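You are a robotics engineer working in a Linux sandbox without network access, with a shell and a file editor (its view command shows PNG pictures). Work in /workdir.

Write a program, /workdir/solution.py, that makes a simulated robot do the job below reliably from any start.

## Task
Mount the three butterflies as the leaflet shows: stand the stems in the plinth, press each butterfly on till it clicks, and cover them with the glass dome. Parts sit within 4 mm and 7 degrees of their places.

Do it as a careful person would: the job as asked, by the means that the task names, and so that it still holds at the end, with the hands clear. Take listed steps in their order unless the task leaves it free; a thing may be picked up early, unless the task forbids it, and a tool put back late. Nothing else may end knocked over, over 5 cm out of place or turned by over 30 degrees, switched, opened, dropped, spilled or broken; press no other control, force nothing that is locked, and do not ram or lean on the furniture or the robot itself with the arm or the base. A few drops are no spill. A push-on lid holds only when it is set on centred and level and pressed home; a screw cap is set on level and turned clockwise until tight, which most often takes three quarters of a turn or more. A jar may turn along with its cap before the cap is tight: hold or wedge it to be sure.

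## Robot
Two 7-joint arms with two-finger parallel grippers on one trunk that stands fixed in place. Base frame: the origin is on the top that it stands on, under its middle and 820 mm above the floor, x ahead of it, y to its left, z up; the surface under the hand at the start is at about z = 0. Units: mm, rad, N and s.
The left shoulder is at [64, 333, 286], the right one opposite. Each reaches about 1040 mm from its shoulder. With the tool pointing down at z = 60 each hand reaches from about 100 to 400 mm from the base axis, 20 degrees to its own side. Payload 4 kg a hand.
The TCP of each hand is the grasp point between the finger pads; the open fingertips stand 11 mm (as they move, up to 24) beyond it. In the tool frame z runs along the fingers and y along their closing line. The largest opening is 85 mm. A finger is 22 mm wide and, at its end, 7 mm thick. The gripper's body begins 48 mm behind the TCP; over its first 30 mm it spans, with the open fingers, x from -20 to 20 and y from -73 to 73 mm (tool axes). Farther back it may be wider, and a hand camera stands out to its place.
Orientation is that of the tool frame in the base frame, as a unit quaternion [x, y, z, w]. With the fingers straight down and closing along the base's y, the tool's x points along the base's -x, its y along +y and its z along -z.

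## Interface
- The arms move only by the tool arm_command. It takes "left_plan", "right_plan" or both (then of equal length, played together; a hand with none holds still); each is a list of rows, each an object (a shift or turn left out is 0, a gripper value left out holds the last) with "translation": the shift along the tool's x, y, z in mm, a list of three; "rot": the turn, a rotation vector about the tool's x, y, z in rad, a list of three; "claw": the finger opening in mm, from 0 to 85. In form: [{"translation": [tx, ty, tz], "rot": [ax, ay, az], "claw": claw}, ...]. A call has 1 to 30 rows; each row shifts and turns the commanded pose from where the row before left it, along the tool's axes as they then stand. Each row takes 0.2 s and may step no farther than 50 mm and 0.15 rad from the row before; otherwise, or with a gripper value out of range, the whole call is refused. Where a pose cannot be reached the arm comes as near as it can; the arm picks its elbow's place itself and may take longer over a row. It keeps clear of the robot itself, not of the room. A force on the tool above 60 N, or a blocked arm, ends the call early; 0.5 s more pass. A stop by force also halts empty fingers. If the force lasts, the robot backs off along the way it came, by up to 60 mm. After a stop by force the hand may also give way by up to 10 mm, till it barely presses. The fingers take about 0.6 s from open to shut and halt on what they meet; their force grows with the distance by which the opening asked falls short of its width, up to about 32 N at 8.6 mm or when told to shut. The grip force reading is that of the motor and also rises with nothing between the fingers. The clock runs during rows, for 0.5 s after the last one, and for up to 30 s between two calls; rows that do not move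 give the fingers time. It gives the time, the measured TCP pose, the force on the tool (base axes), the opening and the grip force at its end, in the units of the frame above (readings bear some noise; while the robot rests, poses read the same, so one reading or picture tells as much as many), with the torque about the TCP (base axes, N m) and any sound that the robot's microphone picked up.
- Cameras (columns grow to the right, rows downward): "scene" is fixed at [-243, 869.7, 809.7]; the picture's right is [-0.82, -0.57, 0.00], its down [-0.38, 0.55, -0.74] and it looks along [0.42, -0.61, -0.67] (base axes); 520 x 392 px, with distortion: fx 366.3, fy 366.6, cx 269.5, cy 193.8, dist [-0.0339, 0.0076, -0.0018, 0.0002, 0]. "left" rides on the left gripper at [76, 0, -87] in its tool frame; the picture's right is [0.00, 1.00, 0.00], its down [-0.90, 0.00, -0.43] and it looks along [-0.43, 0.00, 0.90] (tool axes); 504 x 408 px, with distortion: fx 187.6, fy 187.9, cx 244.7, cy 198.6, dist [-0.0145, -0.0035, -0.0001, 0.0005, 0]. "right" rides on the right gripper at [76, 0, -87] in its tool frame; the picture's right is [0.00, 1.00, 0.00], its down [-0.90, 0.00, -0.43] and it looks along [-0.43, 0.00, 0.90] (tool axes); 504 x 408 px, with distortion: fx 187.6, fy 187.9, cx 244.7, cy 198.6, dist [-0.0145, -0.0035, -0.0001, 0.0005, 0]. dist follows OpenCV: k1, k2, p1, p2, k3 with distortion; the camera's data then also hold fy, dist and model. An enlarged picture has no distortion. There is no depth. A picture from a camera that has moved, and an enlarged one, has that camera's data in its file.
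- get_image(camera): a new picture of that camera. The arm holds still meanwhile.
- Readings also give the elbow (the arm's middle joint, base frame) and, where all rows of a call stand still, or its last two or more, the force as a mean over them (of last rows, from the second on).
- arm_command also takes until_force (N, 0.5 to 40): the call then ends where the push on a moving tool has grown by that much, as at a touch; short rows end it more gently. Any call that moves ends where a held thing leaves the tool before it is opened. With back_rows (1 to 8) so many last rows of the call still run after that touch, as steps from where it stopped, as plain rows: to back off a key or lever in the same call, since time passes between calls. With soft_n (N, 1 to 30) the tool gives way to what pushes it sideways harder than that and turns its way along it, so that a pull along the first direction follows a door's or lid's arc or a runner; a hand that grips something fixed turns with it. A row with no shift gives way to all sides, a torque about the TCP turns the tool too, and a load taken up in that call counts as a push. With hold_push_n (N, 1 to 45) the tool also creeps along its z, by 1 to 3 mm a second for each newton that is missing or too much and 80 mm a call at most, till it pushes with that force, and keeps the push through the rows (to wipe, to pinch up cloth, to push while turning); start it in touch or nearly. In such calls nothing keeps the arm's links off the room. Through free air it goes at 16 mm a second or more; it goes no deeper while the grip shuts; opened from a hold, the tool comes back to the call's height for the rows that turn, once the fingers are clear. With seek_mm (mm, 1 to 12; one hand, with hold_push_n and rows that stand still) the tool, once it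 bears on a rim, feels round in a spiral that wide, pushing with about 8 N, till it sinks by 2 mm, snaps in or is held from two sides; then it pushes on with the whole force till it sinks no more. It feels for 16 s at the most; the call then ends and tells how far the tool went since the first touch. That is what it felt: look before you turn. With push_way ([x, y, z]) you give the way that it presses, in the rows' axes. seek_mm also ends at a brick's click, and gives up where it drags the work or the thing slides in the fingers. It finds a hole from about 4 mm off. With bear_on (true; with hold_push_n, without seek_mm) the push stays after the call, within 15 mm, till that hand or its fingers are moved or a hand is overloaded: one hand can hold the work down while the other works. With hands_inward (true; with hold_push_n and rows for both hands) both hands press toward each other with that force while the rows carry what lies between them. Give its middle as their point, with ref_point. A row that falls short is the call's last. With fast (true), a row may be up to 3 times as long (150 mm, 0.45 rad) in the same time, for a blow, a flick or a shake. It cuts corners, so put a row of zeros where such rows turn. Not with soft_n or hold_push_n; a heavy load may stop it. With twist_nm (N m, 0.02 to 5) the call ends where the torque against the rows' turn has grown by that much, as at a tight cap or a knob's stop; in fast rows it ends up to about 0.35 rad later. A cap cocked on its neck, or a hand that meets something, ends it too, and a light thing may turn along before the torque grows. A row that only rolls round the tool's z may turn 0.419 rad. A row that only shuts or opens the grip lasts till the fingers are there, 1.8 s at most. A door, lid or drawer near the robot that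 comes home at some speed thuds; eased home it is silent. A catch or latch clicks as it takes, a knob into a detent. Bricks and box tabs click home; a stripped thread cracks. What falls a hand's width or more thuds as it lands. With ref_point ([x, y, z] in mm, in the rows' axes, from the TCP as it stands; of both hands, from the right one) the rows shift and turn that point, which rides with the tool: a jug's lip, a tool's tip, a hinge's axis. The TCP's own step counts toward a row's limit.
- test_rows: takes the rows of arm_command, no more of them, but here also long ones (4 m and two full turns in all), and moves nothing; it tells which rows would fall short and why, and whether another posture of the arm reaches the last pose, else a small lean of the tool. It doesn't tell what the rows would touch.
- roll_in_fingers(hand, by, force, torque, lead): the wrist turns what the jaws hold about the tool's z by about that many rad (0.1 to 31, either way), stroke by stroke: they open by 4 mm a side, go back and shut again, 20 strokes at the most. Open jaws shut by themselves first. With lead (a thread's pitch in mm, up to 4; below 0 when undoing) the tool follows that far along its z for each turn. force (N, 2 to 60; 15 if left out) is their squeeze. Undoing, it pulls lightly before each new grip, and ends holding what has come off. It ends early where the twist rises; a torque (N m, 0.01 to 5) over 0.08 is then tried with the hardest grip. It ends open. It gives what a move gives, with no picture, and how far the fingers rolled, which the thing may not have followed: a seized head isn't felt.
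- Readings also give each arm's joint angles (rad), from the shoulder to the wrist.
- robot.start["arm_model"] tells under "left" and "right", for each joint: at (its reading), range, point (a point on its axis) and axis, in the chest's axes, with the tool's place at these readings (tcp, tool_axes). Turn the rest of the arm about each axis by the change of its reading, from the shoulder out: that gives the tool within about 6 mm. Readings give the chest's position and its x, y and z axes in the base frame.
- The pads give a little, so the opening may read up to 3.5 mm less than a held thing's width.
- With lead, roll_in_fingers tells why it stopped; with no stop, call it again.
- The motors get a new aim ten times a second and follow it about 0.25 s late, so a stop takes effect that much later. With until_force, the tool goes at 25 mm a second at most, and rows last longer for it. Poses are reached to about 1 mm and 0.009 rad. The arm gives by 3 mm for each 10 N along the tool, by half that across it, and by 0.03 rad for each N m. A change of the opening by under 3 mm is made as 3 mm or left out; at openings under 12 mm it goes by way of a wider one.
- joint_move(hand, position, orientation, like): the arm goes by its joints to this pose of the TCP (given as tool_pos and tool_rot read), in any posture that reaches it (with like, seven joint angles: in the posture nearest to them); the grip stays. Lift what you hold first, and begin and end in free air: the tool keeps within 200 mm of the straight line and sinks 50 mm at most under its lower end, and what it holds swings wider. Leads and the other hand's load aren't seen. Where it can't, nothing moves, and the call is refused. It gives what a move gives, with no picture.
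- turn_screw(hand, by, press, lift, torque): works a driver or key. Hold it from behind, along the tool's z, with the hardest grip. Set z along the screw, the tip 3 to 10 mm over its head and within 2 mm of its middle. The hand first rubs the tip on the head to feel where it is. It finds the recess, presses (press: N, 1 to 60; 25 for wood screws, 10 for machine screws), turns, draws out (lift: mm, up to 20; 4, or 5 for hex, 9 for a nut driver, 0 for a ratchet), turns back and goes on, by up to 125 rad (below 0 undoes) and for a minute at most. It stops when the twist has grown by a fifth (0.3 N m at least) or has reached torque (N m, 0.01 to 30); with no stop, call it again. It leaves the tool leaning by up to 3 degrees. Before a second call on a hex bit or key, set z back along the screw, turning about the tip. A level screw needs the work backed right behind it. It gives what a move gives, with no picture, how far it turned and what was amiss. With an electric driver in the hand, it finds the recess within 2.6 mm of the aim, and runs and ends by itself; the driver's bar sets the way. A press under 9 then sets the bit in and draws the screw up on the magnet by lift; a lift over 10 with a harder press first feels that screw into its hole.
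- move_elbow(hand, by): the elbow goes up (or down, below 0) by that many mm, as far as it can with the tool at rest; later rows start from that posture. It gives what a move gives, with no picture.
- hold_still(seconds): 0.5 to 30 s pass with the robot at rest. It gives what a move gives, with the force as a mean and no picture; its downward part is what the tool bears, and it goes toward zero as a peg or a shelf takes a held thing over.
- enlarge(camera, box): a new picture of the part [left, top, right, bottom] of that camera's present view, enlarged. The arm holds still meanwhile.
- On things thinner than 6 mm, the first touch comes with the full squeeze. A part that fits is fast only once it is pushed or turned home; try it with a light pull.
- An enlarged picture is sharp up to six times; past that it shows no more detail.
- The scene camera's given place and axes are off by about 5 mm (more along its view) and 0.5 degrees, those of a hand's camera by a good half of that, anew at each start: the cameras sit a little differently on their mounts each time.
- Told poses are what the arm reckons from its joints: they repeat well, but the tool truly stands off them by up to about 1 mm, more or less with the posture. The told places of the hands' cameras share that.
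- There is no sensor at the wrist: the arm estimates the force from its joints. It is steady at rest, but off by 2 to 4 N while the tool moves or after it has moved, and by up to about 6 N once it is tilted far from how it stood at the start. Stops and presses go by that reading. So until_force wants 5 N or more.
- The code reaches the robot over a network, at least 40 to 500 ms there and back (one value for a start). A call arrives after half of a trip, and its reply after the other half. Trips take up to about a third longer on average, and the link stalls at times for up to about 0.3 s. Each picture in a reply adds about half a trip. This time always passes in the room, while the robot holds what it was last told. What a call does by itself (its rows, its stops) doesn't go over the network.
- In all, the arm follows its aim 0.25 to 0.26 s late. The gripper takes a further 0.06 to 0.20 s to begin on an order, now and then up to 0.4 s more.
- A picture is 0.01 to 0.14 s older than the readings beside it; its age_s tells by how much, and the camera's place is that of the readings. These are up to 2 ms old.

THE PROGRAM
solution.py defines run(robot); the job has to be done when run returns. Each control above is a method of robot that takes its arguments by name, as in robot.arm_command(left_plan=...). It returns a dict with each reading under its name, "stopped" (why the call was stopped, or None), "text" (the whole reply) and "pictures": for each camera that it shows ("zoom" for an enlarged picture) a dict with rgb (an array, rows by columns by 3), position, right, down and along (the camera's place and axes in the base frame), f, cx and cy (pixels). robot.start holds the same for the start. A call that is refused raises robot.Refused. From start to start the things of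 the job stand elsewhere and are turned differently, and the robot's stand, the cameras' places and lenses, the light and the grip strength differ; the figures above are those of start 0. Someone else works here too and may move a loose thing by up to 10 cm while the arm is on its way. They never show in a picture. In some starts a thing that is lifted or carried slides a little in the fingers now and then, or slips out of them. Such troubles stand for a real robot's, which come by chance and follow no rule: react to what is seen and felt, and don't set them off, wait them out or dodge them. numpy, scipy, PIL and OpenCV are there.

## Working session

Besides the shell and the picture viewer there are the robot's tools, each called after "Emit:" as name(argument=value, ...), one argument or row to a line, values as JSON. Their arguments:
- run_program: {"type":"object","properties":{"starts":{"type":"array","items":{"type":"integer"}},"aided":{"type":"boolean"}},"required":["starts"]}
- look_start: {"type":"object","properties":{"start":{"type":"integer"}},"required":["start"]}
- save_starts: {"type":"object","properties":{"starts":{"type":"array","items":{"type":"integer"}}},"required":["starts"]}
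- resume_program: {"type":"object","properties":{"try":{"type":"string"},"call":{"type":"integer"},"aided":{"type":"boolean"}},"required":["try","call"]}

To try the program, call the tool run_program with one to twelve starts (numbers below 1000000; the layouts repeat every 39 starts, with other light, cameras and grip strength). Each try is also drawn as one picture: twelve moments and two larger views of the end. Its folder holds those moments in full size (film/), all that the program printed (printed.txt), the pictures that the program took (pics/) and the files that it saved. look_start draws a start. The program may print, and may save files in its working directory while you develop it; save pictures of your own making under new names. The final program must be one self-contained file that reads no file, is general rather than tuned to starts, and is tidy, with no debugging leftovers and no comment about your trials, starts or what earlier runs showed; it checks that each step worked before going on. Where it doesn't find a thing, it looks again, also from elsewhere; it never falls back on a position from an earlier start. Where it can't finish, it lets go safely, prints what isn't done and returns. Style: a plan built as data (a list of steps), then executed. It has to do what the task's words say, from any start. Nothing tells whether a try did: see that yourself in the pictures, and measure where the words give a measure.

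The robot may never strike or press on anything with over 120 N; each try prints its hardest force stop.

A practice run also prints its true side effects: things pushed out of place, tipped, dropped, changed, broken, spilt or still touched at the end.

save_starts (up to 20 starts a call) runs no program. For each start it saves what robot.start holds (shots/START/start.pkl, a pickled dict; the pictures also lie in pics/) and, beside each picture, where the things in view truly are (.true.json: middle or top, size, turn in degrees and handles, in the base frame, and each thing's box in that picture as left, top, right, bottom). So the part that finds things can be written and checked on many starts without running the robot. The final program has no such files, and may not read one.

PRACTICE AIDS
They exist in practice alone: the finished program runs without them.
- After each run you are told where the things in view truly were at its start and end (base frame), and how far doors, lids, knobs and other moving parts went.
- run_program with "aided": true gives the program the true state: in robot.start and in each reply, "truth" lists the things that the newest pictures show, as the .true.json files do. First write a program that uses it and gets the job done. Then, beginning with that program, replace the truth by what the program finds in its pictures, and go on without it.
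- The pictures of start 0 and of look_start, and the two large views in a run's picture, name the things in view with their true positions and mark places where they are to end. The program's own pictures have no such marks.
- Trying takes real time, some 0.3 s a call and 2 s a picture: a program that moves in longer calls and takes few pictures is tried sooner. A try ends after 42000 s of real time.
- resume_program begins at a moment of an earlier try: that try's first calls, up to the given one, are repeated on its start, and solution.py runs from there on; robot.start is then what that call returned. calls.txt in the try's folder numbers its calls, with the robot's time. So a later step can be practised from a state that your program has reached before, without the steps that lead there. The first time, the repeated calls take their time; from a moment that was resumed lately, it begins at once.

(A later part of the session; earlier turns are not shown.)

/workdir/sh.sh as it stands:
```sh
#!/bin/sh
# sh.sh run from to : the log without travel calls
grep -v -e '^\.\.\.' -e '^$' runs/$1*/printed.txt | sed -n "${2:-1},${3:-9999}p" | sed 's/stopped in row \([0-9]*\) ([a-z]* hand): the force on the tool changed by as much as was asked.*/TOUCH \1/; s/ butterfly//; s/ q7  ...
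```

```bash
cd /workdir && ./sh.sh 019_start40 215 300 | grep -v glance | cut -c1-180
```

```text
 #205 r rows 4 [297.7, -448.9, 177.1] F[0.5, 0.5, -0.2] gap 4.8 
 #206 r rows 30 [276.8, -340.7, 154.8] F[0.2, 1.0, 1.1] gap 4.8 
 #207 r rows 17 [265.3, -285.7, 143.5] F[1.8, 1.8, 1.3] gap 4.8 
 #208 r rows 4 [262.3, -287.0, 144.4] F[1.1, 1.9, 0.3] gap 4.8 
 #209 r rows 3 [262.3, -287.1, 144.4] F[1.0, 2.1, 0.5] gap 4.8 
 #210 r rows 3 [262.3, -287.1, 144.4] F[1.1, 2.1, 0.5] gap 4.8 
 #211 r rows 3 [262.3, -287.1, 144.4] F[1.1, 2.2, 0.5] gap 4.8 
 #212 r rows 3 [262.3, -287.1, 144.4] F[0.8, 2.1, 0.4] gap 4.8 
 #215 l rows 3 [326.1, 115.9, 340.2] F[-2.1, -0.2, 0.4] gap 84.8 
 #216 l rows 10 [405.7, -182.0, 184.1] F[2.0, 0.1, 1.6] gap 84.8 
 #217 l rows 2 [388.0, -189.6, 127.3] F[0.1, -1.9, 0.5] gap 84.8 
 #221 l rows 23 [376.5, -202.2, 159.3] F[0.4, -0.9, -0.8] gap 84.8 
F150 register plinth [ 275.3 -306.7 7.9] tilt 0.0 yaw 0.4 q 0.76 sh [0.75 0.7 0.84] seen [0.7 0.75 0.65] pics [93, 96, 97] moved 0.4 err [ 0.3 -0.7 -0.1] tilt 0
F151 gauge medium stem [ 264.3 -288. 14.1] tilt 0.2 yaw 0.4 q 0.77 sh [0.72 0.81 0.77] seen [0.81 0.8 0.89] pics [93, 96, 97] moved 0.7 err [ 0.3 -0.9 -0.4] tilt 0
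F152 gauge orange [ 262.2 -294.5 103.1] tilt 1.1 yaw -175.7 q 0.81 sh [0.88 0.78 0.79] seen [0.48 0.41 0.71] pics [93, 96, 97] moved 0.3 err [ 0.5 -0.8 0.1] tilt 1
 #224 r rows 3 [262.3, -287.1, 144.4] F[0.8, 2.0, 0.3] gap 4.8 
 #225 r rows 3 [262.3, -287.1, 144.4] F[0.8, 2.0, 0.5] gap 4.8 
 #226 r rows 3 [262.3, -287.1, 144.4] F[0.8, 2.1, 0.5] gap 4.8 
 #227 r rows 3 [262.3, -287.1, 144.4] F[0.9, 2.0, 0.4] gap 4.8 
 #228 r rows 3 [262.3, -287.1, 144.4] F[0.8, 2.0, 0.6] gap 4.8 
 #232 l rows 23 [386.9, -189.3, 127.3] F[2.2, 0.0, 1.4] gap 84.8 
F155 register plinth [ 275.3 -306.8 7.9] tilt 0.0 yaw 0.4 q 0.76 sh [0.7 0.74 0.84] seen [0.76 0.71 0.66] pics [98, 101, 102] moved 0.1 err [ 0.3 -0.8 -0.1] tilt 0
F156 gauge medium stem [ 264.4 -288.1 14.1] tilt 0.2 yaw 0.4 q 0.77 sh [0.83 0.72 0.77] seen [0.8 0.81 0.89] pics [98, 101, 102] moved 0.8 err [ 0.3 -1. -0.4] tilt 0
F157 gauge orange [ 262.3 -294.6 103.1] tilt 1.1 yaw -175.7 q 0.82 sh [0.78 0.87 0.8 ] seen [0.41 0.48 0.7 ] pics [98, 101, 102] moved 0.1 err [ 0.5 -1. 0.1] tilt 1
 #235 r rows 3 [262.3, -287.1, 144.4] F[0.7, 2.0, 0.4] gap 4.8 
 #236 r rows 3 [262.3, -287.1, 144.4] F[0.8, 2.0, 0.6] gap 4.8 
 #237 r rows 3 [262.3, -287.1, 144.4] F[0.7, 2.1, 0.5] gap 4.8 
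 #238 r rows 3 [262.3, -287.1, 144.4] F[0.7, 2.1, 0.5] gap 4.8 
 #239 r rows 3 [262.3, -287.1, 144.4] F[0.8, 2.1, 0.5] gap 4.8 
 #243 l rows 23 [377.2, -201.2, 158.1] F[-1.0, 0.1, 1.1] gap 84.8 
F160 register plinth [ 275.1 -306.9 7.9] tilt 0.0 yaw 0.2 q 0.75 sh [0.74 0.68 0.84] seen [0.71 0.77 0.66] pics [103, 106, 107] moved 0.2 err [ 0.1 -0.9 -0.1] tilt 0
F161 gauge medium stem [ 264.2 -288.2 14.1] tilt 0.3 yaw 0.2 q 0.78 sh [0.74 0.82 0.79] seen [0.81 0.8 0.89] pics [103, 106, 107] moved 0.8 err [ 0.1 -1. -0.4] tilt 0
F162 gauge orange [ 262. -294.7 103.1] tilt 1.0 yaw -175.6 q 0.82 sh [0.88 0.77 0.81] seen [0.48 0.42 0.7 ] pics [103, 106, 107] moved 0.2 err [ 0.3 -1. 0.1] tilt 1
 #246 r rows 3 [262.3, -287.1, 144.4] F[0.9, 1.9, 0.6] gap 4.8 
 #247 r rows 3 [262.3, -287.1, 144.4] F[1.0, 2.0, 0.4] gap 4.8 
 #248 r rows 3 [262.3, -287.1, 144.4] F[0.7, 1.7, 0.6] gap 4.8 
 #249 r rows 3 [262.3, -287.1, 144.4] F[0.8, 2.1, 0.5] gap 4.8 
 #250 r rows 3 [262.3, -287.1, 144.4] F[0.7, 1.8, 0.6] gap 4.8 
 #251 r rows 15 uf7 [262.3, -287.1, 144.4] F[0.9, 1.8, 0.6] gap 4.8 
 #252 r rows 15 uf11 [262.3, -287.1, 144.4] F[0.8, 2.1, 0.5] gap 4.8 
 #253 r rows 2 [262.1, -287.1, 154.4] F[0.8, 1.2, 0.8] gap 4.8 
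 #254 r rows 3 [262.1, -287.3, 152.8] F[0.7, 0.5, 1.7] gap 4.8 
 #255 r rows 3 [262.0, -287.3, 152.6] F[0.3, 0.6, 1.3] gap 4.8 
 #256 r rows 3 [262.0, -287.2, 152.6] F[0.5, 0.6, 1.3] gap 4.8 
 #257 r rows 3 [262.0, -287.2, 152.6] F[0.3, 0.5, 1.5] gap 4.8 
 #258 r rows 3 [262.0, -287.2, 152.6] F[0.3, 0.5, 1.5] gap 4.8 
 #261 l rows 11 [353.1, -216.1, 177.0] F[0.3, -1.7, 0.8] gap 84.8 
 #265 l rows 11 [376.5, -201.5, 163.2] F[1.4, -2.1, -0.7] gap 84.8 
F167 register plinth [ 275.2 -306.6 7.8] tilt 0.0 yaw 0.3 q 0.74 sh [0.72 0.69 0.83] seen [0.7 0.71 0.63] pics [110, 113, 114] moved 0.3 err [ 0.2 -0.6 -0.2] tilt 0
F168 gauge medium stem [ 264.1 -288. 14. ] tilt 0.3 yaw 0.3 q 0.77 sh [0.77 0.78 0.77] seen [0.8 0.8 0.89] pics [110, 113, 114] moved 0.7 err [ 0.2 -0.8 -0.5] tilt 0
F169 gauge orange [ 261.9 -294.5 111.4] tilt 0.9 yaw -176.7 q 0.77 sh [0.71 0.79 0.79] seen [0.5 0.42 0.7 ] pics [110, 113, 114] moved 0.6 err [ 0.2 -0.5 0.4] tilt 1
 #268 r rows 2 [262.0, -287.2, 152.6] F[0.4, 0.5, 1.3] gap 4.8 
 #269 r rows 2 [262.0, -287.2, 152.6] F[0.5, 0.5, 1.3] gap 4.8 
 #270 r rows 2 [262.0, -287.2, 152.6] F[0.5, 0.4, 1.4] gap 4.8 
 #271 r rows 2 [262.0, -287.2, 152.6] F[0.3, 0.6, 1.4] gap 4.8 
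 #272 r rows 2 [262.0, -287.2, 152.6] F[0.3, 0.4, 1.3] gap 4.8 
 #276 l rows 30 [394.6, -162.3, 174.0] F[-0.2, -1.9, 2.9] gap 84.8 
F172 register plinth [ 275. -306.8 7.8] tilt 0.0 yaw 0.4 q 0.76 sh [0.69 0.77 0.83] seen [0.68 0.61 0.6 ] pics [115, 118, 119] moved 0.3 err [-0. -0.8 -0.2] tilt 0
F173 gauge medium stem [ 263.9 -288.3 14. ] tilt 0.3 yaw 0.4 q 0.78 sh [0.79 0.78 0.77] seen [0.8 0.84 0.89] pics [115, 118, 119] moved 0.7 err [-0. -1. -0.5] tilt 0
F174 gauge orange [ 261.7 -294.7 111.4] tilt 1.0 yaw -176.6 q 0.80 sh [0.78 0.89 0.74] seen [0.42 0.49 0.7 ] pics [115, 118, 119] moved 0.2 err [ 0. -0.8 0.4] tilt 1
 #279 r rows 2 [262.0, -287.3, 152.6] F[0.5, 0.5, 1.5] gap 4.8 
 #280 r rows 2 [262.0, -287.3, 152.6] F[0.5, 0.4, 1.5] gap 4.8 
 #281 r rows 2 [262.0, -287.3, 152.6] F[0.7, 0.5, 1.5] gap 4.8 
 #282 r rows 2 [262.0, -287.3, 152.6] F[0.5, 0.4, 1.4] gap 4.8 
 #283 r rows 2 [262.0, -287.3, 152.6] F[0.6, 0.4, 1.6] gap 4.8 
 #286 l rows 20 [354.2, -216.7, 176.5] F[1.2, -0.9, -0.5] gap 84.8 
 #290 l rows 11 [376.5, -201.7, 163.0] F[-1.4, -1.0, 0.5] gap 84.8 
```

```bash
cd /workdir && wc -l src/*.py && cat src/10_geometry.py src/20_shapes.py src/25_plan.py
```

```text
  152 src/10_geometry.py
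  163 src/20_shapes.py
   80 src/25_plan.py
  212 src/30_vision.py
  184 src/40_hands.py
  166 src/50_bench.py
  217 src/60_survey.py
  175 src/70_handling.py
  251 src/80_mounting.py
 1600 total
"""Mount three enamel butterflies on brass stems in a plinth and cover them with a glass dome.

Every thing is found by fitting its outline to the pictures of the two hand cameras.  One hand
carries a part while the other watches it from the side.  Lengths are in mm, and poses are
4 x 4 matrices in the base frame.
"""
from collections import deque
from contextlib import suppress
from copy import copy
from dataclasses import dataclass, field, replace
from functools import cache, cached_property
from itertools import chain, islice, permutations, product

import cv2
import numpy as np
from numpy.linalg import inv, norm
from scipy.sparse.csgraph import dijkstra
from scipy.spatial.transform import Rotation


class Setback(Exception):
    """A step did not work out; it may be tried again after a fresh look."""


# ------------------------------------------------------------------------------------ geometry

UP = np.array([0.0, 0.0, 1.0])


def shift(*offset):
    pose = np.eye(4)
    pose[:3, 3] = np.hstack(offset)
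    return pose


def spin(vector):
    pose = np.eye(4)
    pose[:3, :3] = Rotation.from_rotvec(vector).as_matrix()
    return pose


def turn(axis, degrees):
    return spin(np.radians(degrees) * np.eye(3)["xyz".index(axis)])


def rotvec(pose):
    return Rotation.from_matrix(pose[:3, :3]).as_rotvec()


def carry(pose, points):
    """Points moved by a pose, or by each of a stack of poses."""
    return points @ np.swapaxes(pose[..., :3, :3], -1, -2) + pose[..., None, :3, 3]


def unit(vectors):
    return vectors / np.maximum(norm(vectors, axis=-1, keepdims=True), 1e-9)


def dot(a, b):
    return (a * b).sum(-1)


def swing(a, b):
    """The rotation vector of the shortest turn from direction a to direction b."""
    axis = np.cross(a, b)
    return unit(axis) * np.arctan2(norm(axis), a @ b)


def tilt(pose):
    return np.degrees(norm(swing(UP, pose[:3, 2])))


def about(point, motion):
    """The motion, made round a point instead of the origin."""
    return shift(point) @ motion @ shift(-point)


def line(start, goal, stride=10.0, extra_turns=0):
    """Poses from start to goal: straight, with z swung the short way and rolled as needed."""
    tip = swing(start[:3, 2], goal[:3, 2])
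    roll = rotvec(inv(spin(tip) @ start) @ goal)[2] + 2 * np.pi * extra_turns
    way = goal[:3, 3] - start[:3, 3]
    count = int(np.ceil(max(norm(way) / stride, (norm(tip) + abs(roll)) * 300 / stride, 1)))
    share = np.arange(1, count + 1)[:, None] / count
    poses = np.tile(np.eye(4), (count, 1, 1))
    poses[:, :3, :3] = (Rotation.from_rotvec(share * tip).as_matrix() @ start[:3, :3]
                        @ Rotation.from_rotvec(share * roll * UP).as_matrix())
    poses[:, :3, 3] = start[:3, 3] + share * way
    return poses


@dataclass
class Solid:
    """A box, or a cylinder along z, centred on its frame."""
    frame: np.ndarray
    half: np.ndarray
    is_round: bool = False
    is_clear: bool = False

    def moved(self, pose):
        return replace(self, frame=pose @ self.frame)

    def local(self, points):
        return (points - self.frame[:3, 3]) @ self.frame[:3, :3]

    def distance(self, points):
        x, y, z = np.moveaxis(np.abs(self.local(points)), -1, 0)
        if self.is_round:
            x, y = np.sqrt(x * x + y * y), 0.0 * y
        x, y, z = x - self.half[0], y - self.half[1], z - self.half[2]
        outside = np.sqrt(np.maximum(x, 0) ** 2 + np.maximum(y, 0) ** 2 + np.maximum(z, 0) ** 2)
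        return outside + np.minimum(np.maximum(np.maximum(x, y), z), 0)

    def hides(self, points, eye, margin):
        """Whether the solid, grown by margin, stands between the eye and each point."""
        origin, half = self.local(eye), self.half + margin
        ray = self.local(points) - origin + 1e-9
        a, b = (-half - origin) / ray, (half - origin) / ray
        enter, leave = np.minimum(a, b).max(1), np.maximum(a, b).min(1)
        if self.is_round:
            square = dot(ray[:, :2], ray[:, :2])
            nearest = -(ray[:, :2] @ origin[:2]) / square
            chord = nearest ** 2 - (origin[:2] @ origin[:2] - half[0] ** 2) / square
            chord = np.sqrt(np.maximum(chord, 0))
            enter, leave = np.maximum(enter, nearest - chord), np.minimum(leave, nearest + chord)
        return (enter < leave) & (enter < 1) & (leave > 0)

    def skin(self, spacing):
        """Points spread over the surface."""
        axes = [np.linspace(-h, h, int(np.ceil(2 * h / spacing)) + 1) for h in self.half]
        grid = np.array(list(product(*axes)))
        grid = grid[(np.abs(grid) > self.half - 1e-6).any(1)]
        if self.is_round:
            grid[:, :2] = unit(grid[:, :2]) * np.abs(grid[:, :2]).max(1, keepdims=True)
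        return carry(self.frame, grid)


def box(*spans):
    spans = np.array(spans, float)
    return Solid(shift(spans.mean(1)), np.ptp(spans, axis=1) / 2)


def cylinder(radius, bottom, top, x=0.0, y=0.0, is_clear=False):
    half = np.array([radius, radius, (top - bottom) / 2])
    return Solid(shift(x, y, (bottom + top) / 2), half, True, is_clear)


def rod(a, b, radius):
    frame = shift(a) @ spin(swing(UP, unit(b - a)))
    return cylinder(radius, -radius / 2, norm(b - a) + radius / 2).moved(frame)


# -------------------------------------------------------------------------------------- shapes
# An edge sample is a row: point, tangent, the side on which the outside lies, the way its face
# looks (the last two are zero where they do not matter), and the radius of a rounded edge.

def strand(corners, radius=0.0, facing=(0, 0, 0), rim_of=None, spacing=1.5):
    """Edge samples along a polyline; with rim_of it is the rim of a plate with that normal."""
    corners = np.array(corners, float)
    lengths = np.r_[0, np.cumsum(norm(np.diff(corners, axis=0), axis=1))]
    count = max(2, int(lengths[-1] / spacing))
    along = (np.arange(count) + 0.5) * lengths[-1] / count
    points = np.stack([np.interp(along, lengths, c) for c in corners.T], 1)
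    tangents = unit(np.diff(corners, axis=0))[np.searchsorted(lengths, along) - 1]
    outside = np.cross(tangents, rim_of) if rim_of else 0 * points
    rest = np.c_[outside, np.tile(np.r_[facing, radius], (count, 1))]
    return np.vstack([np.c_[points, side * tangents, rest] for side in ((1, -1) if radius else (1,))])


def ring(size, z, x=0.0, y=0.0, **options):
    angles = np.linspace(0, 2 * np.pi, 97)
    corners = np.c_[x + size * np.cos(angles), y + size * np.sin(angles), np.full(97, z)]
    return strand(corners, **options)


def shaft(radius, bottom, top, **options):
    return strand([(0, 0, bottom), (0, 0, top)], radius, **options)


@dataclass(eq=False)
class Shape:
    solids: list
    edges: np.ndarray
    length: float = 0.0
    symmetry: float = 15.0    # it looks the same when turned by this many degrees


def stem_shape(length):
    edges = [shaft(3, 2, 20), shaft(6.4, 22, 31, spacing=1.0), shaft(3, 33, length - 2),
             ring(6.4, 22), ring(6.4, 31), ring(2, length, spacing=1.0), ring(2, 0, spacing=1.0)]
    return Shape([cylinder(3, 2, length - 2), cylinder(2, 0, length), cylinder(6.4, 22, 31)],
                 np.vstack(edges), length)


WING_RIMS = [[(4.6, 18.6), (9.1, 14.9), (13.9, 16.8), (15.5, 22.1), (12.6, 25.7)],
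             [(13.8, 28.7), (19.0, 32.2), (21.6, 39.4), (21.0, 43.1), (14.9, 42.1), (6.3, 36.5), (4.0, 32.0)]]
ENAMELS = [[(3.7, 29.8), (12.8, 29.0), (17.3, 31.9), (19.4, 38.1), (18.7, 41.4), (13.8, 40.7), (6.9, 36.0)],
           [(2.8, 26.1), (4.6, 19.7), (8.6, 16.3), (12.7, 18.2), (13.9, 22.5), (11.3, 25.8)]]


def butterfly_shape():
    """The socket stands on the origin; the wings spread along y, alike on both faces."""
    edges = [shaft(6.25, 0, 12, spacing=0.8), ring(6.25, 0, spacing=1.0), ring(6.25, 12)]
    for side in (1, -1):
        edges += [strand([(0, side * y, z) for y, z in rim], 1.0, rim_of=(side, 0, 0)) for rim in WING_RIMS]
        for face, enamel in product((1, -1), ENAMELS):
            edges.append(strand([(1.3 * face, side * y, z) for y, z in enamel + enamel[:1]], facing=(face, 0, 0)))
    solids = [cylinder(6.25, 0, 12), cylinder(2.5, 12, 37),
              box((-1.6, 1.6), (-23, 23), (27, 44)), box((-1.6, 1.6), (-17, 17), (13.5, 27))]
    return Shape(solids, np.vstack(edges), 44.0, 180.0)


def dome_shape():
    edges = [ring(52.4, 1.6, radius=1.3, spacing=4), shaft(12, 163, 175, spacing=1.5),
             ring(12, 175, spacing=2), ring(12, 163, spacing=2), ring(12, 151, spacing=2)]
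    solids = [cylinder(55.5, 0, 138, is_clear=True), cylinder(42, 138, 152, is_clear=True),
              cylinder(12, 163, 175), cylinder(6.5, 152, 179)]
    return Shape(solids, np.vstack(edges), 179.0)


# The plinth's x runs from its nameplate to its back, so y is to the left as the leaflet is read.
HOLES = {"back": (21.0, 0.0), "front left": (-10.5, 18.2), "front right": (-10.5, -18.2)}
FELT_TOP, HOLE_DEPTH, DOME_LEDGE, SOCKET_DEPTH = 26.0, 20.0, 16.0, 10.0

# The board carries a rack with a hole for each stem and a peg for each butterfly.
BOARD_TOP = 8.0
RACK_HOLES = [(x, 47.0, 12.0) for x in (-36.0, 2.0, 40.0)]
PEGS = [(x, -171.0, 16.0) for x in (-62.0, -20.0, 22.0)]


def plinth_shape(filled=()):
    """Over each of the holes that are filled, the top of a stem's collar shows."""
    edges = [ring(size, FELT_TOP + 0.2, *hole, spacing=1.2) for hole in HOLES.values() for size in (3.3, 5.6)]
    edges += [ring(6.4, FELT_TOP - HOLE_DEPTH + 31, *hole, spacing=1.0) for hole in filled]
    edges += [ring(49, FELT_TOP - 2.2, spacing=3), ring(49, DOME_LEDGE, spacing=6),
              ring(64, 10.3, spacing=6), ring(64, 0, spacing=6)]
    solids = [cylinder(64, 0, 10), cylinder(59, 10, DOME_LEDGE), cylinder(49, DOME_LEDGE, FELT_TOP - 2.2),
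              cylinder(46.6, DOME_LEDGE, FELT_TOP)]
    return Shape(solids, np.vstack(edges), FELT_TOP, 120.0)


def oblong(left, right, front, back, z):
    return strand([(left, front, z), (right, front, z), (right, back, z), (left, back, z), (left, front, z)], spacing=5)


def board_shape():
    solids = [box((-95, 95), (-200, 200), (0, BOARD_TOP)), box((-50, 54), (36, 58), (0, 25))]
    solids += [cylinder(size, 0, z + pin, x, y) for x, y, z in PEGS for size, pin in ((7, 0), (2.5, 9))]
    return Shape(solids, np.vstack([oblong(-88, 88, -193, 193, BOARD_TOP), oblong(-50, 54, 36, 58, 24.5)]), 0.0, 360.0)


STEMS = {"long stem": 105.0, "medium stem": 75.0, "short stem": 45.0}
BUTTERFLIES = {"blue butterfly": 290.0, "orange butterfly": 45.0, "yellow butterfly": 88.0}    # hues in Lab
SHAPES = {"board": board_shape(), "plinth": plinth_shape(), "dome": dome_shape(),
          **{name: stem_shape(length) for name, length in STEMS.items()},
          **dict.fromkeys(BUTTERFLIES, butterfly_shape())}

# Space to keep out of, in the board's frame: the wall, its shelf, and the salon's things all round.
SHELF = box((200, 400), (-600, -30), (420, 640))
KEEP_OUT = [box((335, 900), (-900, 1200), (0, 1200)), SHELF,
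            box((175, 400), (-900, 1200), (0, 120)), box((140, 400), (-900, 1200), (0, 15)),
            box((108, 400), (160, 330), (0, 85)), box((-90, 400), (-900, -240), (0, 35)),
            box((-90, 400), (-900, -260), (0, 55)), box((30, 400), (-900, -410), (0, 200)),
            box((-60, 400), (375, 1200), (0, 110)), box((-110, 400), (580, 1200), (0, 290))]
TALLEST = 195.0    # no part stands higher than this
TABLE_AND_POST = [box((-400, 900), (-1200, 1200), (-200, 0)), box((-160, 55), (-60, 60), (0, 1000))]


@dataclass(eq=False)
class Body:
    name: str
    pose: np.ndarray
    shape: Shape = None

    def __post_init__(self):
        self.shape = self.shape or SHAPES[self.name]

    def moved(self, motion):
        return replace(self, pose=motion @ self.pose)

    def solids(self):
        return [solid.moved(self.pose) for solid in self.shape.solids]

    def at(self, height):
        """The point at that height on its axis."""
        return self.pose[:3, 3] + height * self.pose[:3, 2]

    def bounds(self, margin=0.0):
        """Points all over it, and as many that far to every side."""
        points = np.vstack([solid.skin(50) for solid in self.solids()])
        return np.vstack([points + margin * way for way in np.vstack([np.eye(3), -np.eye(3)])])


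def fingertip(gap):
    """How far the fingertips stand beyond the TCP; the linkage swings them out as they shut."""
    return np.sqrt(57.5 ** 2 - (gap / 2 - 5.7) ** 2) - 33.0


def gripper(gap):
    """The camera, the palm, the fingers and their linkage, in the tool frame."""
    tip, inner = fingertip(gap), gap / 2
    solids = [box((30, 106), (-22, 22), (-135, -83)), box((-58, -30), (-22, 22), (-135, -83)),
              cylinder(44, -160, -104), box((-20, 20), (-42, 42), (-104, -72)), box((-18, 18), (-22, 22), (-72, -53))]
    for side in (1, -1):
        for width, (y0, y1), span in ((11, (0, 6.5), (tip - 37.5, tip)), (7.5, (6.5, 13), (tip - 40, tip - 5)),
                                      (14, (0, 18), (tip - 52, tip - 37.5))):
            solids.append(box((-width, width), (side * (inner + y0), side * (inner + y1)), span))
        root, joint = np.array([0, side * 13.2, -77.5]), np.array([0, side * (inner + 7.5), tip - 44.5])
        knuckle = np.array([0, side * (inner + 25.5), tip - 51])
        crank = np.array([0, side * (57 + gap / 9), -65 - gap / 3.2])
        for width, a, b in ((18, root, root + 0.65 * (joint - root)), (13.5, root, joint), (14, joint, knuckle),
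                            (11, knuckle, crank), (7, np.array([0, side * 30.6, -83.5]), crank)):
            link = box((-width, width), (-6.5, 6.5), (-6, norm(b - a) + 6))
            solids.append(link.moved(shift(a) @ spin(swing(UP, unit(b - a)))))
    return solids


# ---------------------------------------------------------------------------------------- plan

def nearest_like(place, body):
    """The place, turned about its axis as far toward the body as leaves its look unchanged."""
    (cosine, sine), step = (inv(place.pose) @ body.pose)[:2, 0], body.shape.symmetry
    return Body(place.name, place.pose @ turn("z", step * round(np.degrees(np.arctan2(sine, cosine)) / step)))


@dataclass(frozen=True)
class Step:
    """One part is to be set on its base."""
    part: str
    base: str
    spot: tuple      # where the part's foot belongs, in the plinth's frame
    depth: float     # how far it slides into or over its base
    hovers: tuple    # the heights over its seat at which it is measured and lined up
    clicks: bool = False

    def place(self, bench):
        """The part where it belongs."""
        return Body(self.part, bench.things["plinth"].pose @ shift(self.spot))

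    def seat(self, bench):
        """Like its place, but on a stem it follows the stem's lean."""
        place = self.place(bench)
        if self.base not in STEMS:
            return place
        stem = bench.body(self.base)
        top, lean = stem.at(STEMS[self.base] - self.depth), spin(swing(UP, stem.pose[:3, 2]))
        return place.moved(shift(top) @ lean @ shift(-place.at(0)))

    def would_seat(self, bench, body):
        """In that pose the part would rest in or on its base, however roughly."""
        if not {self.base, "plinth"} <= set(bench.things):
            return False
        miss = inv(self.seat(bench).pose) @ body.pose
        return norm(miss[:3, 3]) < 8 and tilt(miss) < 12

    def is_seated(self, bench):
        is_at_rest = self.part in bench.things and not bench.holder(self.part)
        return is_at_rest and self.would_seat(bench, bench.things[self.part])

    def is_capped(self, bench):
        """A butterfly sits on the part."""
        return any(step.base == self.part and step.is_seated(bench) for step in PLAN)

    def is_done(self, bench):
        if self.is_capped(bench):
            return True
        if not self.is_seated(bench):
            return False
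        body = bench.things[self.part]
        place = nearest_like(self.place(bench), body)
        if not self.clicks:
            return norm(place.at(10) - body.at(10)) < 3.5 and tilt(body.pose) < 6.5
        angle = np.degrees(norm(rotvec(inv(place.pose) @ body.pose)))
        return self.part in bench.pressed and norm(place.at(22) - body.at(22)) < 2.8 and angle < 5


def stand(stem, hole):
    return Step(stem, "plinth", (*HOLES[hole], FELT_TOP - HOLE_DEPTH), HOLE_DEPTH, (HOLE_DEPTH + 13,))


def press_on(butterfly, stem, hole):
    height = FELT_TOP - HOLE_DEPTH + STEMS[stem] - SOCKET_DEPTH
    return Step(butterfly, stem, (*HOLES[hole], height), SOCKET_DEPTH, (SOCKET_DEPTH + 13,), clicks=True)


PLAN = [
    stand("long stem", "back"),
    stand("medium stem", "front left"),
    stand("short stem", "front right"),
    press_on("yellow butterfly", "short stem", "front right"),
    press_on("orange butterfly", "medium stem", "front left"),
    press_on("blue butterfly", "long stem", "back"),
    Step("dome", "plinth", (0, 0, DOME_LEDGE), FELT_TOP - DOME_LEDGE, (148, 24)),
]
STEP_OF = {step.part: step for step in PLAN}
```

```bash
cd /workdir && cat src/30_vision.py src/40_hands.py
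```

```text
# -------------------------------------------------------------------------------------- vision

ROUGH, SURE = 0.4, 0.52    # qualities of a fit: worth a closer look, and to be trusted


class View:
    """An enlarged picture, its camera's pose, what stood in its way, and how far it may be off."""

    def __init__(self, picture, eye, blockers=(), doubt=0.5):
        self.eye, self.blockers, self.doubt = eye, list(blockers), doubt
        self.f, self.centre = picture["f"], np.array([picture["cx"], picture["cy"]])
        self.rgb = np.float32(picture["rgb"]) / 255
        self.lab = cv2.GaussianBlur(cv2.cvtColor(self.rgb, cv2.COLOR_RGB2Lab), (0, 0), 0.9)

    def pixels(self, points):
        local = (points - self.eye[:3, 3]) @ self.eye[:3, :3]
        return self.centre + self.f * local[..., :2] / np.maximum(local[..., 2:], 1)

    def read(self, image, points):
        """The image's values at a table of points in space."""
        return cv2.remap(image, np.float32(self.pixels(points)), None, cv2.INTER_LINEAR,
                         borderMode=cv2.BORDER_REPLICATE)

    def shows(self, points, scenery=()):
        pixels = self.pixels(points)
        shown = ((pixels > 3) & (pixels < np.array(self.rgb.shape[1::-1]) - 4)).all(1)
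        return shown & unhidden(points, self.eye[:3, 3], self.blockers, 0.5) & unhidden(
            points, self.eye[:3, 3], scenery, -0.3)

    @cached_property
    def grain(self):
        """The direction of the edge at each pixel, as a vector of twice its angle and length up to 1."""
        dx, dy = (cv2.Sobel(self.lab, -1, *order) / 8 for order in ((1, 0), (0, 1)))
        xx, xy, yy = dot(dx, dx), dot(dx, dy), dot(dy, dy)
        grain = np.dstack([yy - xx, -2 * xy]) / (xx + yy + 2.0 ** 2)[..., None]
        return np.pad(cv2.GaussianBlur(grain, (0, 0), 0.8)[1:-1, 1:-1], ((1, 1), (1, 1), (0, 0)))


def unhidden(points, eye, solids, margin):
    shown = np.ones(len(points), bool)
    for solid in solids:
        if not solid.is_clear:
            shown &= ~solid.hides(points, eye, margin)
    return shown


def outline(body, eye):
    """The body's edges as seen from the eye: points, unit vectors along and across, weights."""
    points, along, outside, facing, radius = np.split(body.shape.edges, [3, 6, 9, 12], axis=1)
    eye = (eye - body.pose[:3, 3]) @ body.pose[:3, :3]
    rays = unit(points - eye)
    across = np.cross(along, rays)
    weights = norm(across, axis=1)
    across = unit(across)
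    points = points + radius * across
    keep = (weights > 0.3) & (dot(across, outside) >= 0) & (dot(facing, rays) <= -0.3 * norm(facing, axis=1))
    keep &= unhidden(points, eye, [solid for solid in body.shape.solids if solid.is_round], -0.3)
    turned = body.pose[:3, :3].T
    return carry(body.pose, points[keep]), np.cross(rays, across)[keep] @ turned, across[keep] @ turned, weights[keep]


def edge_marks(view, points, along, across, reach, most=6):
    """Offsets (mm) and strengths (0 to 1) of the picture's edges within reach across each point."""
    pixel = np.median(norm(points - view.eye[:3, 3], axis=1)) / view.f
    count = int(reach / (0.7 * pixel)) + 6
    offsets = np.arange(-count, count + 1) * 0.7 * pixel
    middle = points[:, None] + offsets[:, None] * across[:, None]
    strips = np.stack([view.read(view.lab, middle + k * 1.5 * pixel * along[:, None]) for k in (-1, 0, 1)])
    steep = norm(np.gradient(strips.mean(0), axis=1), axis=2) / 0.7
    askew = norm(strips[2] - strips[0], axis=2) / 3
    before, here, after = steep[:, :-2], steep[:, 1:-1], steep[:, 2:]
    clean = np.maximum(here ** 2 - 3 * askew[:, 1:-1] ** 2, 0) * ((here > before) & (here >= after))
    places = offsets[1:-1] + 0.35 * pixel * (after - before) / np.maximum(2 * here - before - after, 1e-6)
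    best = np.argsort(-clean, axis=1)[:, :most]
    clean = np.take_along_axis(clean, best, 1)
    return np.take_along_axis(places, best, 1) * (clean > 0), clean / (clean + 1.5 ** 2), np.full(len(points), pixel)


def twist(amounts):
    return shift(amounts[:3]) @ spin(amounts[3:])


def lever(frame, points, across):
    """How far each small shift and turn of the frame moves the points across their edges."""
    return np.c_[across @ frame[:3, :3], np.cross(points - frame[:3, 3], across) @ frame[:3, :3]]


def settle(levers, places, strengths, weights, sharpness, starts, blurs):
    """From each start, pull the model onto the nearest edges; the best end and its matches."""
    def agreement(x, blur):
        width = np.maximum(sharpness, blur)
        miss = np.float32((places - (x @ levers.T)[..., None]) / width[:, None])
        return strengths * np.exp(-0.5 * miss * miss), width

    def merit(x, blur):
        return agreement(x, blur)[0].max(2) @ weights - 0.5 * dot(x, x)

    x = starts[np.argsort(-merit(starts, blurs[0]))[:24]]
    for blur in np.repeat(blurs, 3):
        votes, width = agreement(x, blur)
        votes *= (weights / width ** 2)[:, None] / (votes.sum(2, keepdims=True) + 0.3)
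        stiffness = (levers.T * votes.sum(2)[:, None]) @ levers + np.eye(x.shape[1])
        x = np.linalg.solve(stiffness, ((votes * places).sum(2) @ levers)[..., None])[..., 0]
    best = x[np.argmax(merit(x, 0))]
    return best, agreement(best[None], 1.5 * sharpness)[0].max(2)[0]


@dataclass
class Fit:
    body: Body
    shares: np.ndarray    # for each view, the share of the visible outline that lies on edges
    seen: np.ndarray      # for each view, the share of the outline that is not hidden
    slips: np.ndarray     # for each view, the twist by which its camera was off

    @property
    def quality(self):
        return self.shares @ self.seen / max(self.seen.sum(), 0.25)

    @property
    def is_refuted(self):
        """The thing would show well if it were there, and it does not."""
        return self.seen.max() > 0.5 and self.quality < ROUGH

    @property
    def evidence(self):
        """Grows with the outline that is found and falls with the outline that is missed."""
        return (self.shares - 0.42) @ self.seen * len(self.body.shape.edges)


def fit(body, spread, views, scenery=(), pivot=None, mount_spread=None):
    """Move the body till its outline lies on the views' edges.

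    spread tells how far it may be off along and round the pivot's axes (mm, degrees).  Each view
    may be off by its own doubt, and with mount_spread all views may share an error of the camera.
    """
    pivot = body.pose if pivot is None else pivot
    blocks = [spread, mount_spread or [0] * 6] + [[view.doubt] * 3 + [0] * 3 for view in views]
    scales = np.array(blocks, float) * np.r_[1, 1, 1, np.radians([1, 1, 1])]
    x, dice, eyes = np.zeros(scales.size), np.random.default_rng(0), [view.eye for view in views]
    shares, seen = np.zeros(len(views)), np.zeros(len(views))

    def state():
        amounts = x.reshape(-1, 6) * scales
        frame = pivot @ twist(amounts[0])
        return frame, body.moved(frame @ inv(pivot)), amounts[1] + amounts[2:]

    for looseness in (1.0, 0.25, 0.0):
        frame, moved, slips = state()
        parts, scatter = [], 0.0
        for index, view in enumerate(views):
            view = copy(view)
            view.eye = eyes[index] @ twist(slips[index])
            points, along, across, weights = outline(moved, view.eye[:3, 3])
            shown = view.shows(points, scenery)
            seen[index] = weights[shown].sum() / weights.sum() if shown.sum() > 5 else 0
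            if seen[index]:
                points, along, across, weights = points[shown], along[shown], across[shown], weights[shown]
                levers = np.zeros((len(points), *scales.shape))
                levers[:, 0] = lever(frame, points, across)
                levers[:, 1] = levers[:, 2 + index] = -lever(view.eye, points, across)
                levers = (levers * scales).reshape(len(points), -1)
                scatter = max(scatter, looseness * np.percentile(norm(levers, axis=1), 80))
                places, strengths, pixel = edge_marks(view, points, along, across, 1 + 2.5 * scatter)
                parts.append((levers, places + (levers @ x)[:, None], strengths, weights,
                              np.hypot(0.5 * pixel, 0.15), np.full(len(points), index)))
        if not parts:
            break
        *tables, owners = map(np.concatenate, zip(*parts))
        starts = x + looseness * np.linspace(0, 1.3, 1500 if looseness else 1)[:, None] ** 0.5 * dice.normal(
            size=(1500 if looseness else 1, x.size))
        x, matches = settle(*tables, starts, scatter * np.array([0.3, 0.15, 0.07, 0]))
        shares = np.bincount(owners, matches * tables[3], len(views)) / np.maximum(
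            np.bincount(owners, tables[3], len(views)), 1e-9)
    _, moved, slips = state()
    return Fit(moved, shares, seen, slips)


def scan(name, stances, view, area, step):
    """The body in each stance is slid over the area; where its outline best follows the edges."""
    offsets = np.array(list(product(*[np.arange(-7.5, 8) * step] * 2, [0])))
    low, high = area.min(0) + 8 * step, area.max(0) + 8 * step
    centres = np.array(list(product(*[np.arange(low[k], high[k], 16 * step) for k in (0, 1)], [0])))
    finds = []
    for centre, stance in product(centres, stances):
        points, along, _, weights = outline(Body(name, shift(centre) @ stance), view.eye[:3, 3])
        some = slice(None, None, max(1, len(points) // 70))
        points, along, weights = points[some], along[some], weights[some]
        dx, dy = unit(view.pixels(points + along) - view.pixels(points)).T
        doubled = np.c_[dx * dx - dy * dy, 2 * dx * dy] * (weights / weights.sum())[:, None]
        scores = view.read(view.grain, offsets[:, None] + points).reshape(len(offsets), -1) @ doubled.ravel()
        finds.append((scores.max(), Body(name, shift(centre + offsets[scores.argmax()]) @ stance)))
    peaks = []
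    for _, body in sorted(finds, key=lambda find: -find[0])[:200]:
        if all(norm(body.at(26) - peak.at(26)) > 15 for peak in peaks):
            peaks.append(body)
    return peaks


def tint(body, views):
    """The colour (a and b of Lab) of a butterfly's enamel, where no glare washes it out."""
    spots = np.array([0.6 * np.mean(enamel, axis=0) + 0.4 * np.array(corner)
                      for enamel in ENAMELS for corner in enamel])
    spots = np.vstack([spots, spots * (-1, 1)])
    colours = [np.zeros((1, 2))]
    for view in views:
        face = np.sign(dot(view.eye[:3, 3] - body.at(0), body.pose[:3, 0]))
        points = carry(body.pose, np.c_[np.full(len(spots), 1.3 * face), spots])
        colours.append(view.read(view.lab, points[None])[0, view.shows(points), 1:])
    colours = np.vstack(colours)
    return colours[norm(colours, axis=1) >= np.percentile(norm(colours, axis=1), 60)].mean(0)


# --------------------------------------------------------------------------------------- hands

SHOULDERS = {"left": (60.0, 330.0, 286.0), "right": (60.0, -330.0, 286.0)}
UPPER_ARM, FOREARM, WRIST_TO_TCP, ARM_RADIUS = 420.8, 314.3, 309.4, 50.0
OPEN = 85.0
AMPLE = 20.0        # as much room as is ever needed
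STAND_OFF = 50.0    # how far from a grip the fingers begin and end their straight way


def hanging(heading, lean=0.0):
    """The tool turned down, its camera toward the heading, leaning away from the camera's side."""
    return turn("z", heading - 180) @ turn("y", lean + 180)


def backed(pose, distance=STAND_OFF):
    return pose @ shift(0, 0, -distance)


def frame_of(position, *axes):
    pose = shift(position)
    pose[:3, :3] = Rotation.from_matrix(np.transpose(axes)).as_matrix()
    return pose


def eye_of(picture):
    return frame_of(picture["position"], picture["right"], picture["down"], picture["along"])


def clearance(poses, solids, obstacles):
    """For each pose, how near the solids that it carries come to the obstacles (AMPLE at most)."""
    gaps = np.full(len(poses), AMPLE)
    rough = carry(poses, np.vstack([solid.skin(40) for solid in solids]))
    fine = np.vstack([solid.skin(np.clip(solid.half.min() / 1.5, 4.5, 12)) for solid in solids])
    for obstacle in obstacles:
        near = obstacle.distance(rough).min(1) < gaps + 28
        if near.any():
            gaps[near] = np.minimum(gaps[near], obstacle.distance(carry(poses[near], fine)).min(1))
    return gaps


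class Link:
    """The robot's controls, with the latest readings and all that it has heard."""

    def __init__(self, robot):
        self.robot, self.readings, self.sounds = robot, dict(robot.start), []

    def call(self, control, **arguments):
        try:
            reply = getattr(self.robot, control)(**arguments)
        except self.robot.Refused as refusal:
            raise Setback(f"the robot refused: {refusal}") from refusal
        self.readings.update(reply)
        if reply.get("heard"):
            self.sounds.append(str(reply["heard"]))
        return reply


class Hand:
    """One arm with its gripper and its camera; load is what it holds, in the tool frame."""

    def __init__(self, link, side):
        self.link, self.side, self.load = link, side, None
        self.trail = deque(maxlen=8)    # the last poses that it has travelled from
        self.shoulder = np.array(SHOULDERS[side])
        self.lens = link.readings["pictures"][side]
        self.mount = inv(self.pose) @ eye_of(self.lens)
        self.mount_error, self.doubt = np.eye(4), 3.0

    def reading(self, name):
        return np.array(self.link.readings[f"{self.side}_{name}"], float)

    @property
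    def pose(self):
        return frame_of(self.reading("tool_pos"), *Rotation.from_quat(self.reading("tool_rot")).as_matrix().T)

    @property
    def gap(self):
        return float(np.clip(self.reading("finger_gap"), 0, OPEN))

    @property
    def held(self):
        return Body(self.load.name, self.pose @ self.load.pose)

    def cargo(self):
        """All that moves with the tool, in its frame."""
        return gripper(self.gap) + (self.load.solids() if self.load else [])

    def limb(self):
        """The arm's links and its gripper, where they are now."""
        pose = self.pose
        joints = [self.shoulder * (1, 1, 0), self.shoulder, self.reading("elbow"),
                  *carry(pose, np.outer([-WRIST_TO_TCP, -175], UP))]
        return [rod(a, b, ARM_RADIUS) for a, b in zip(joints, joints[1:])] + [
            solid.moved(pose) for solid in gripper(self.gap)]

    def posture(self, poses):
        """Points along the arm, elbow up, and how far (about rad) each pose is from being awkward."""
        pointing, closing = poses[:, :3, 2], poses[:, :3, 1]
        wrist = poses[:, :3, 3] - WRIST_TO_TCP * pointing
        reach, out = norm(wrist - self.shoulder, axis=1), unit(wrist - self.shoulder)
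        hinge = unit(np.cross(UP, out))
        ahead = (reach ** 2 + UPPER_ARM ** 2 - FOREARM ** 2) / (2 * reach)
        rise = np.sqrt(np.maximum(UPPER_ARM ** 2 - ahead ** 2, 0))
        elbow = self.shoulder + ahead[:, None] * out + rise[:, None] * np.cross(out, hinge)
        forearm = unit(wrist - elbow)
        bend_axis = unit(np.cross(forearm, pointing))
        swivel, bend, roll = np.arccos(np.clip(
            [dot(bend_axis, hinge), dot(forearm, pointing), -dot(bend_axis, closing)], -1, 1))
        ease = np.min([(reach - 258) / 150, (725 - reach) / 150, 2.0 - swivel, bend - 0.3, 1.9 - bend,
                       2.75 - roll], axis=0)
        spine = [elbow + share * (wrist - elbow) for share in np.linspace(0, 1, 6)]
        spine += [wrist + length * pointing for length in (50, 100, 140)]
        return np.stack(spine, 1), ease

    def ease(self, poses):
        return self.posture(poses)[1]

    def room(self, poses, solids, obstacles):
        """In each pose, the clearance of the arm and of the solids that move with the tool."""
        spine = self.posture(poses)[0]
        arm = [obstacle.distance(spine).min(1) - ARM_RADIUS for obstacle in obstacles]
        return np.min([clearance(poses, solids, obstacles), *arm], axis=0)

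    def is_free(self, poses, solids, obstacles):
        """For each pose, whether the arm is at ease there and has ample room."""
        return (self.ease(poses) > 0) & (self.room(poses, solids, obstacles) >= AMPLE)

    def sees(self, poses, points):
        """In each pose, the share of the points that lie in the camera's field, clear of the hand and its load."""
        local = carry(inv(poses), points)
        rays = carry(inv(self.mount), local)
        is_clear = unhidden(local.reshape(-1, 3), self.mount[:3, 3], self.cargo()[1:], 3.0).reshape(len(poses), -1)
        return (is_clear & (np.abs(rays[..., :2]) < rays[..., 2:] * (1.1, 0.9)).all(2)).mean(1)

    def command(self, rows, **options):
        """Play rows; tells whether they ended at a touch that was asked for."""
        for first in range(0, len(rows), 30):
            plan = {f"{self.side}_plan": rows[first:first + 30]}
            stopped = self.link.call("arm_command", **plan, **options).get("stopped")
            if stopped and "as much as was asked" in stopped:
                return True
            if stopped:
                raise Setback(stopped)
        return False

    def move(self, goal, stride=30.0, extra_turns=0, **options):
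        poses = [self.pose, *line(self.pose, goal, stride, extra_turns)]
        steps = [inv(a) @ b for a, b in zip(poses, poses[1:])]
        rows = [{"translation": step[:3, 3].tolist(), "rot": rotvec(step).tolist()} for step in steps]
        return self.command(rows, **options)

    def off(self, goal):
        """How far the fingertips are from where that pose would have them, turning included."""
        miss = inv(self.pose) @ goal
        return norm(miss[:3, 3]) + 30 * norm(rotvec(miss))

    def home_in(self, goal, tolerance=0.6):
        """Go to the goal closely; small corrections tend to overshoot, so they are made in part."""
        for _ in range(5):
            if self.off(goal) > tolerance:
                miss = inv(self.pose) @ goal
                share = 1.0 if self.off(goal) > 3 else 0.6
                self.move(self.pose @ twist(share * np.r_[miss[:3, 3], rotvec(miss)]), 10.0)

    def grip(self, gap):
        self.command([{"claw": float(gap)}])

    def picture(self, points=None):
        """A picture enlarged on the points, or of all that the camera sees."""
        size = np.array(self.lens["rgb"].shape[1::-1], float)
        middle, half = size / 2, size / 2
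        if points is not None:
            local = carry(inv(self.pose @ self.mount @ self.mount_error), points)
            rays = np.clip(local[:, :2] / np.maximum(local[:, 2:], 1), -1.5, 1.5)
            square = dot(rays, rays)[:, None]
            k1, k2 = self.lens.get("dist", (0, 0))[:2]
            pixels = (self.lens["cx"], self.lens["cy"]) + self.lens["f"] * rays * (1 + square * (k1 + k2 * square))
            pixels = np.clip(pixels, 0, size)
            half = size / 2 * np.clip(1.08 * np.max(np.ptp(pixels, axis=0) / size), 1 / 6, 1)
            middle = np.clip((pixels.min(0) + pixels.max(0)) / 2, half, size - half)
        reply = self.link.call("enlarge", camera=self.side, box=np.r_[middle - half, middle + half].tolist())
        return reply["pictures"]["zoom"]
```

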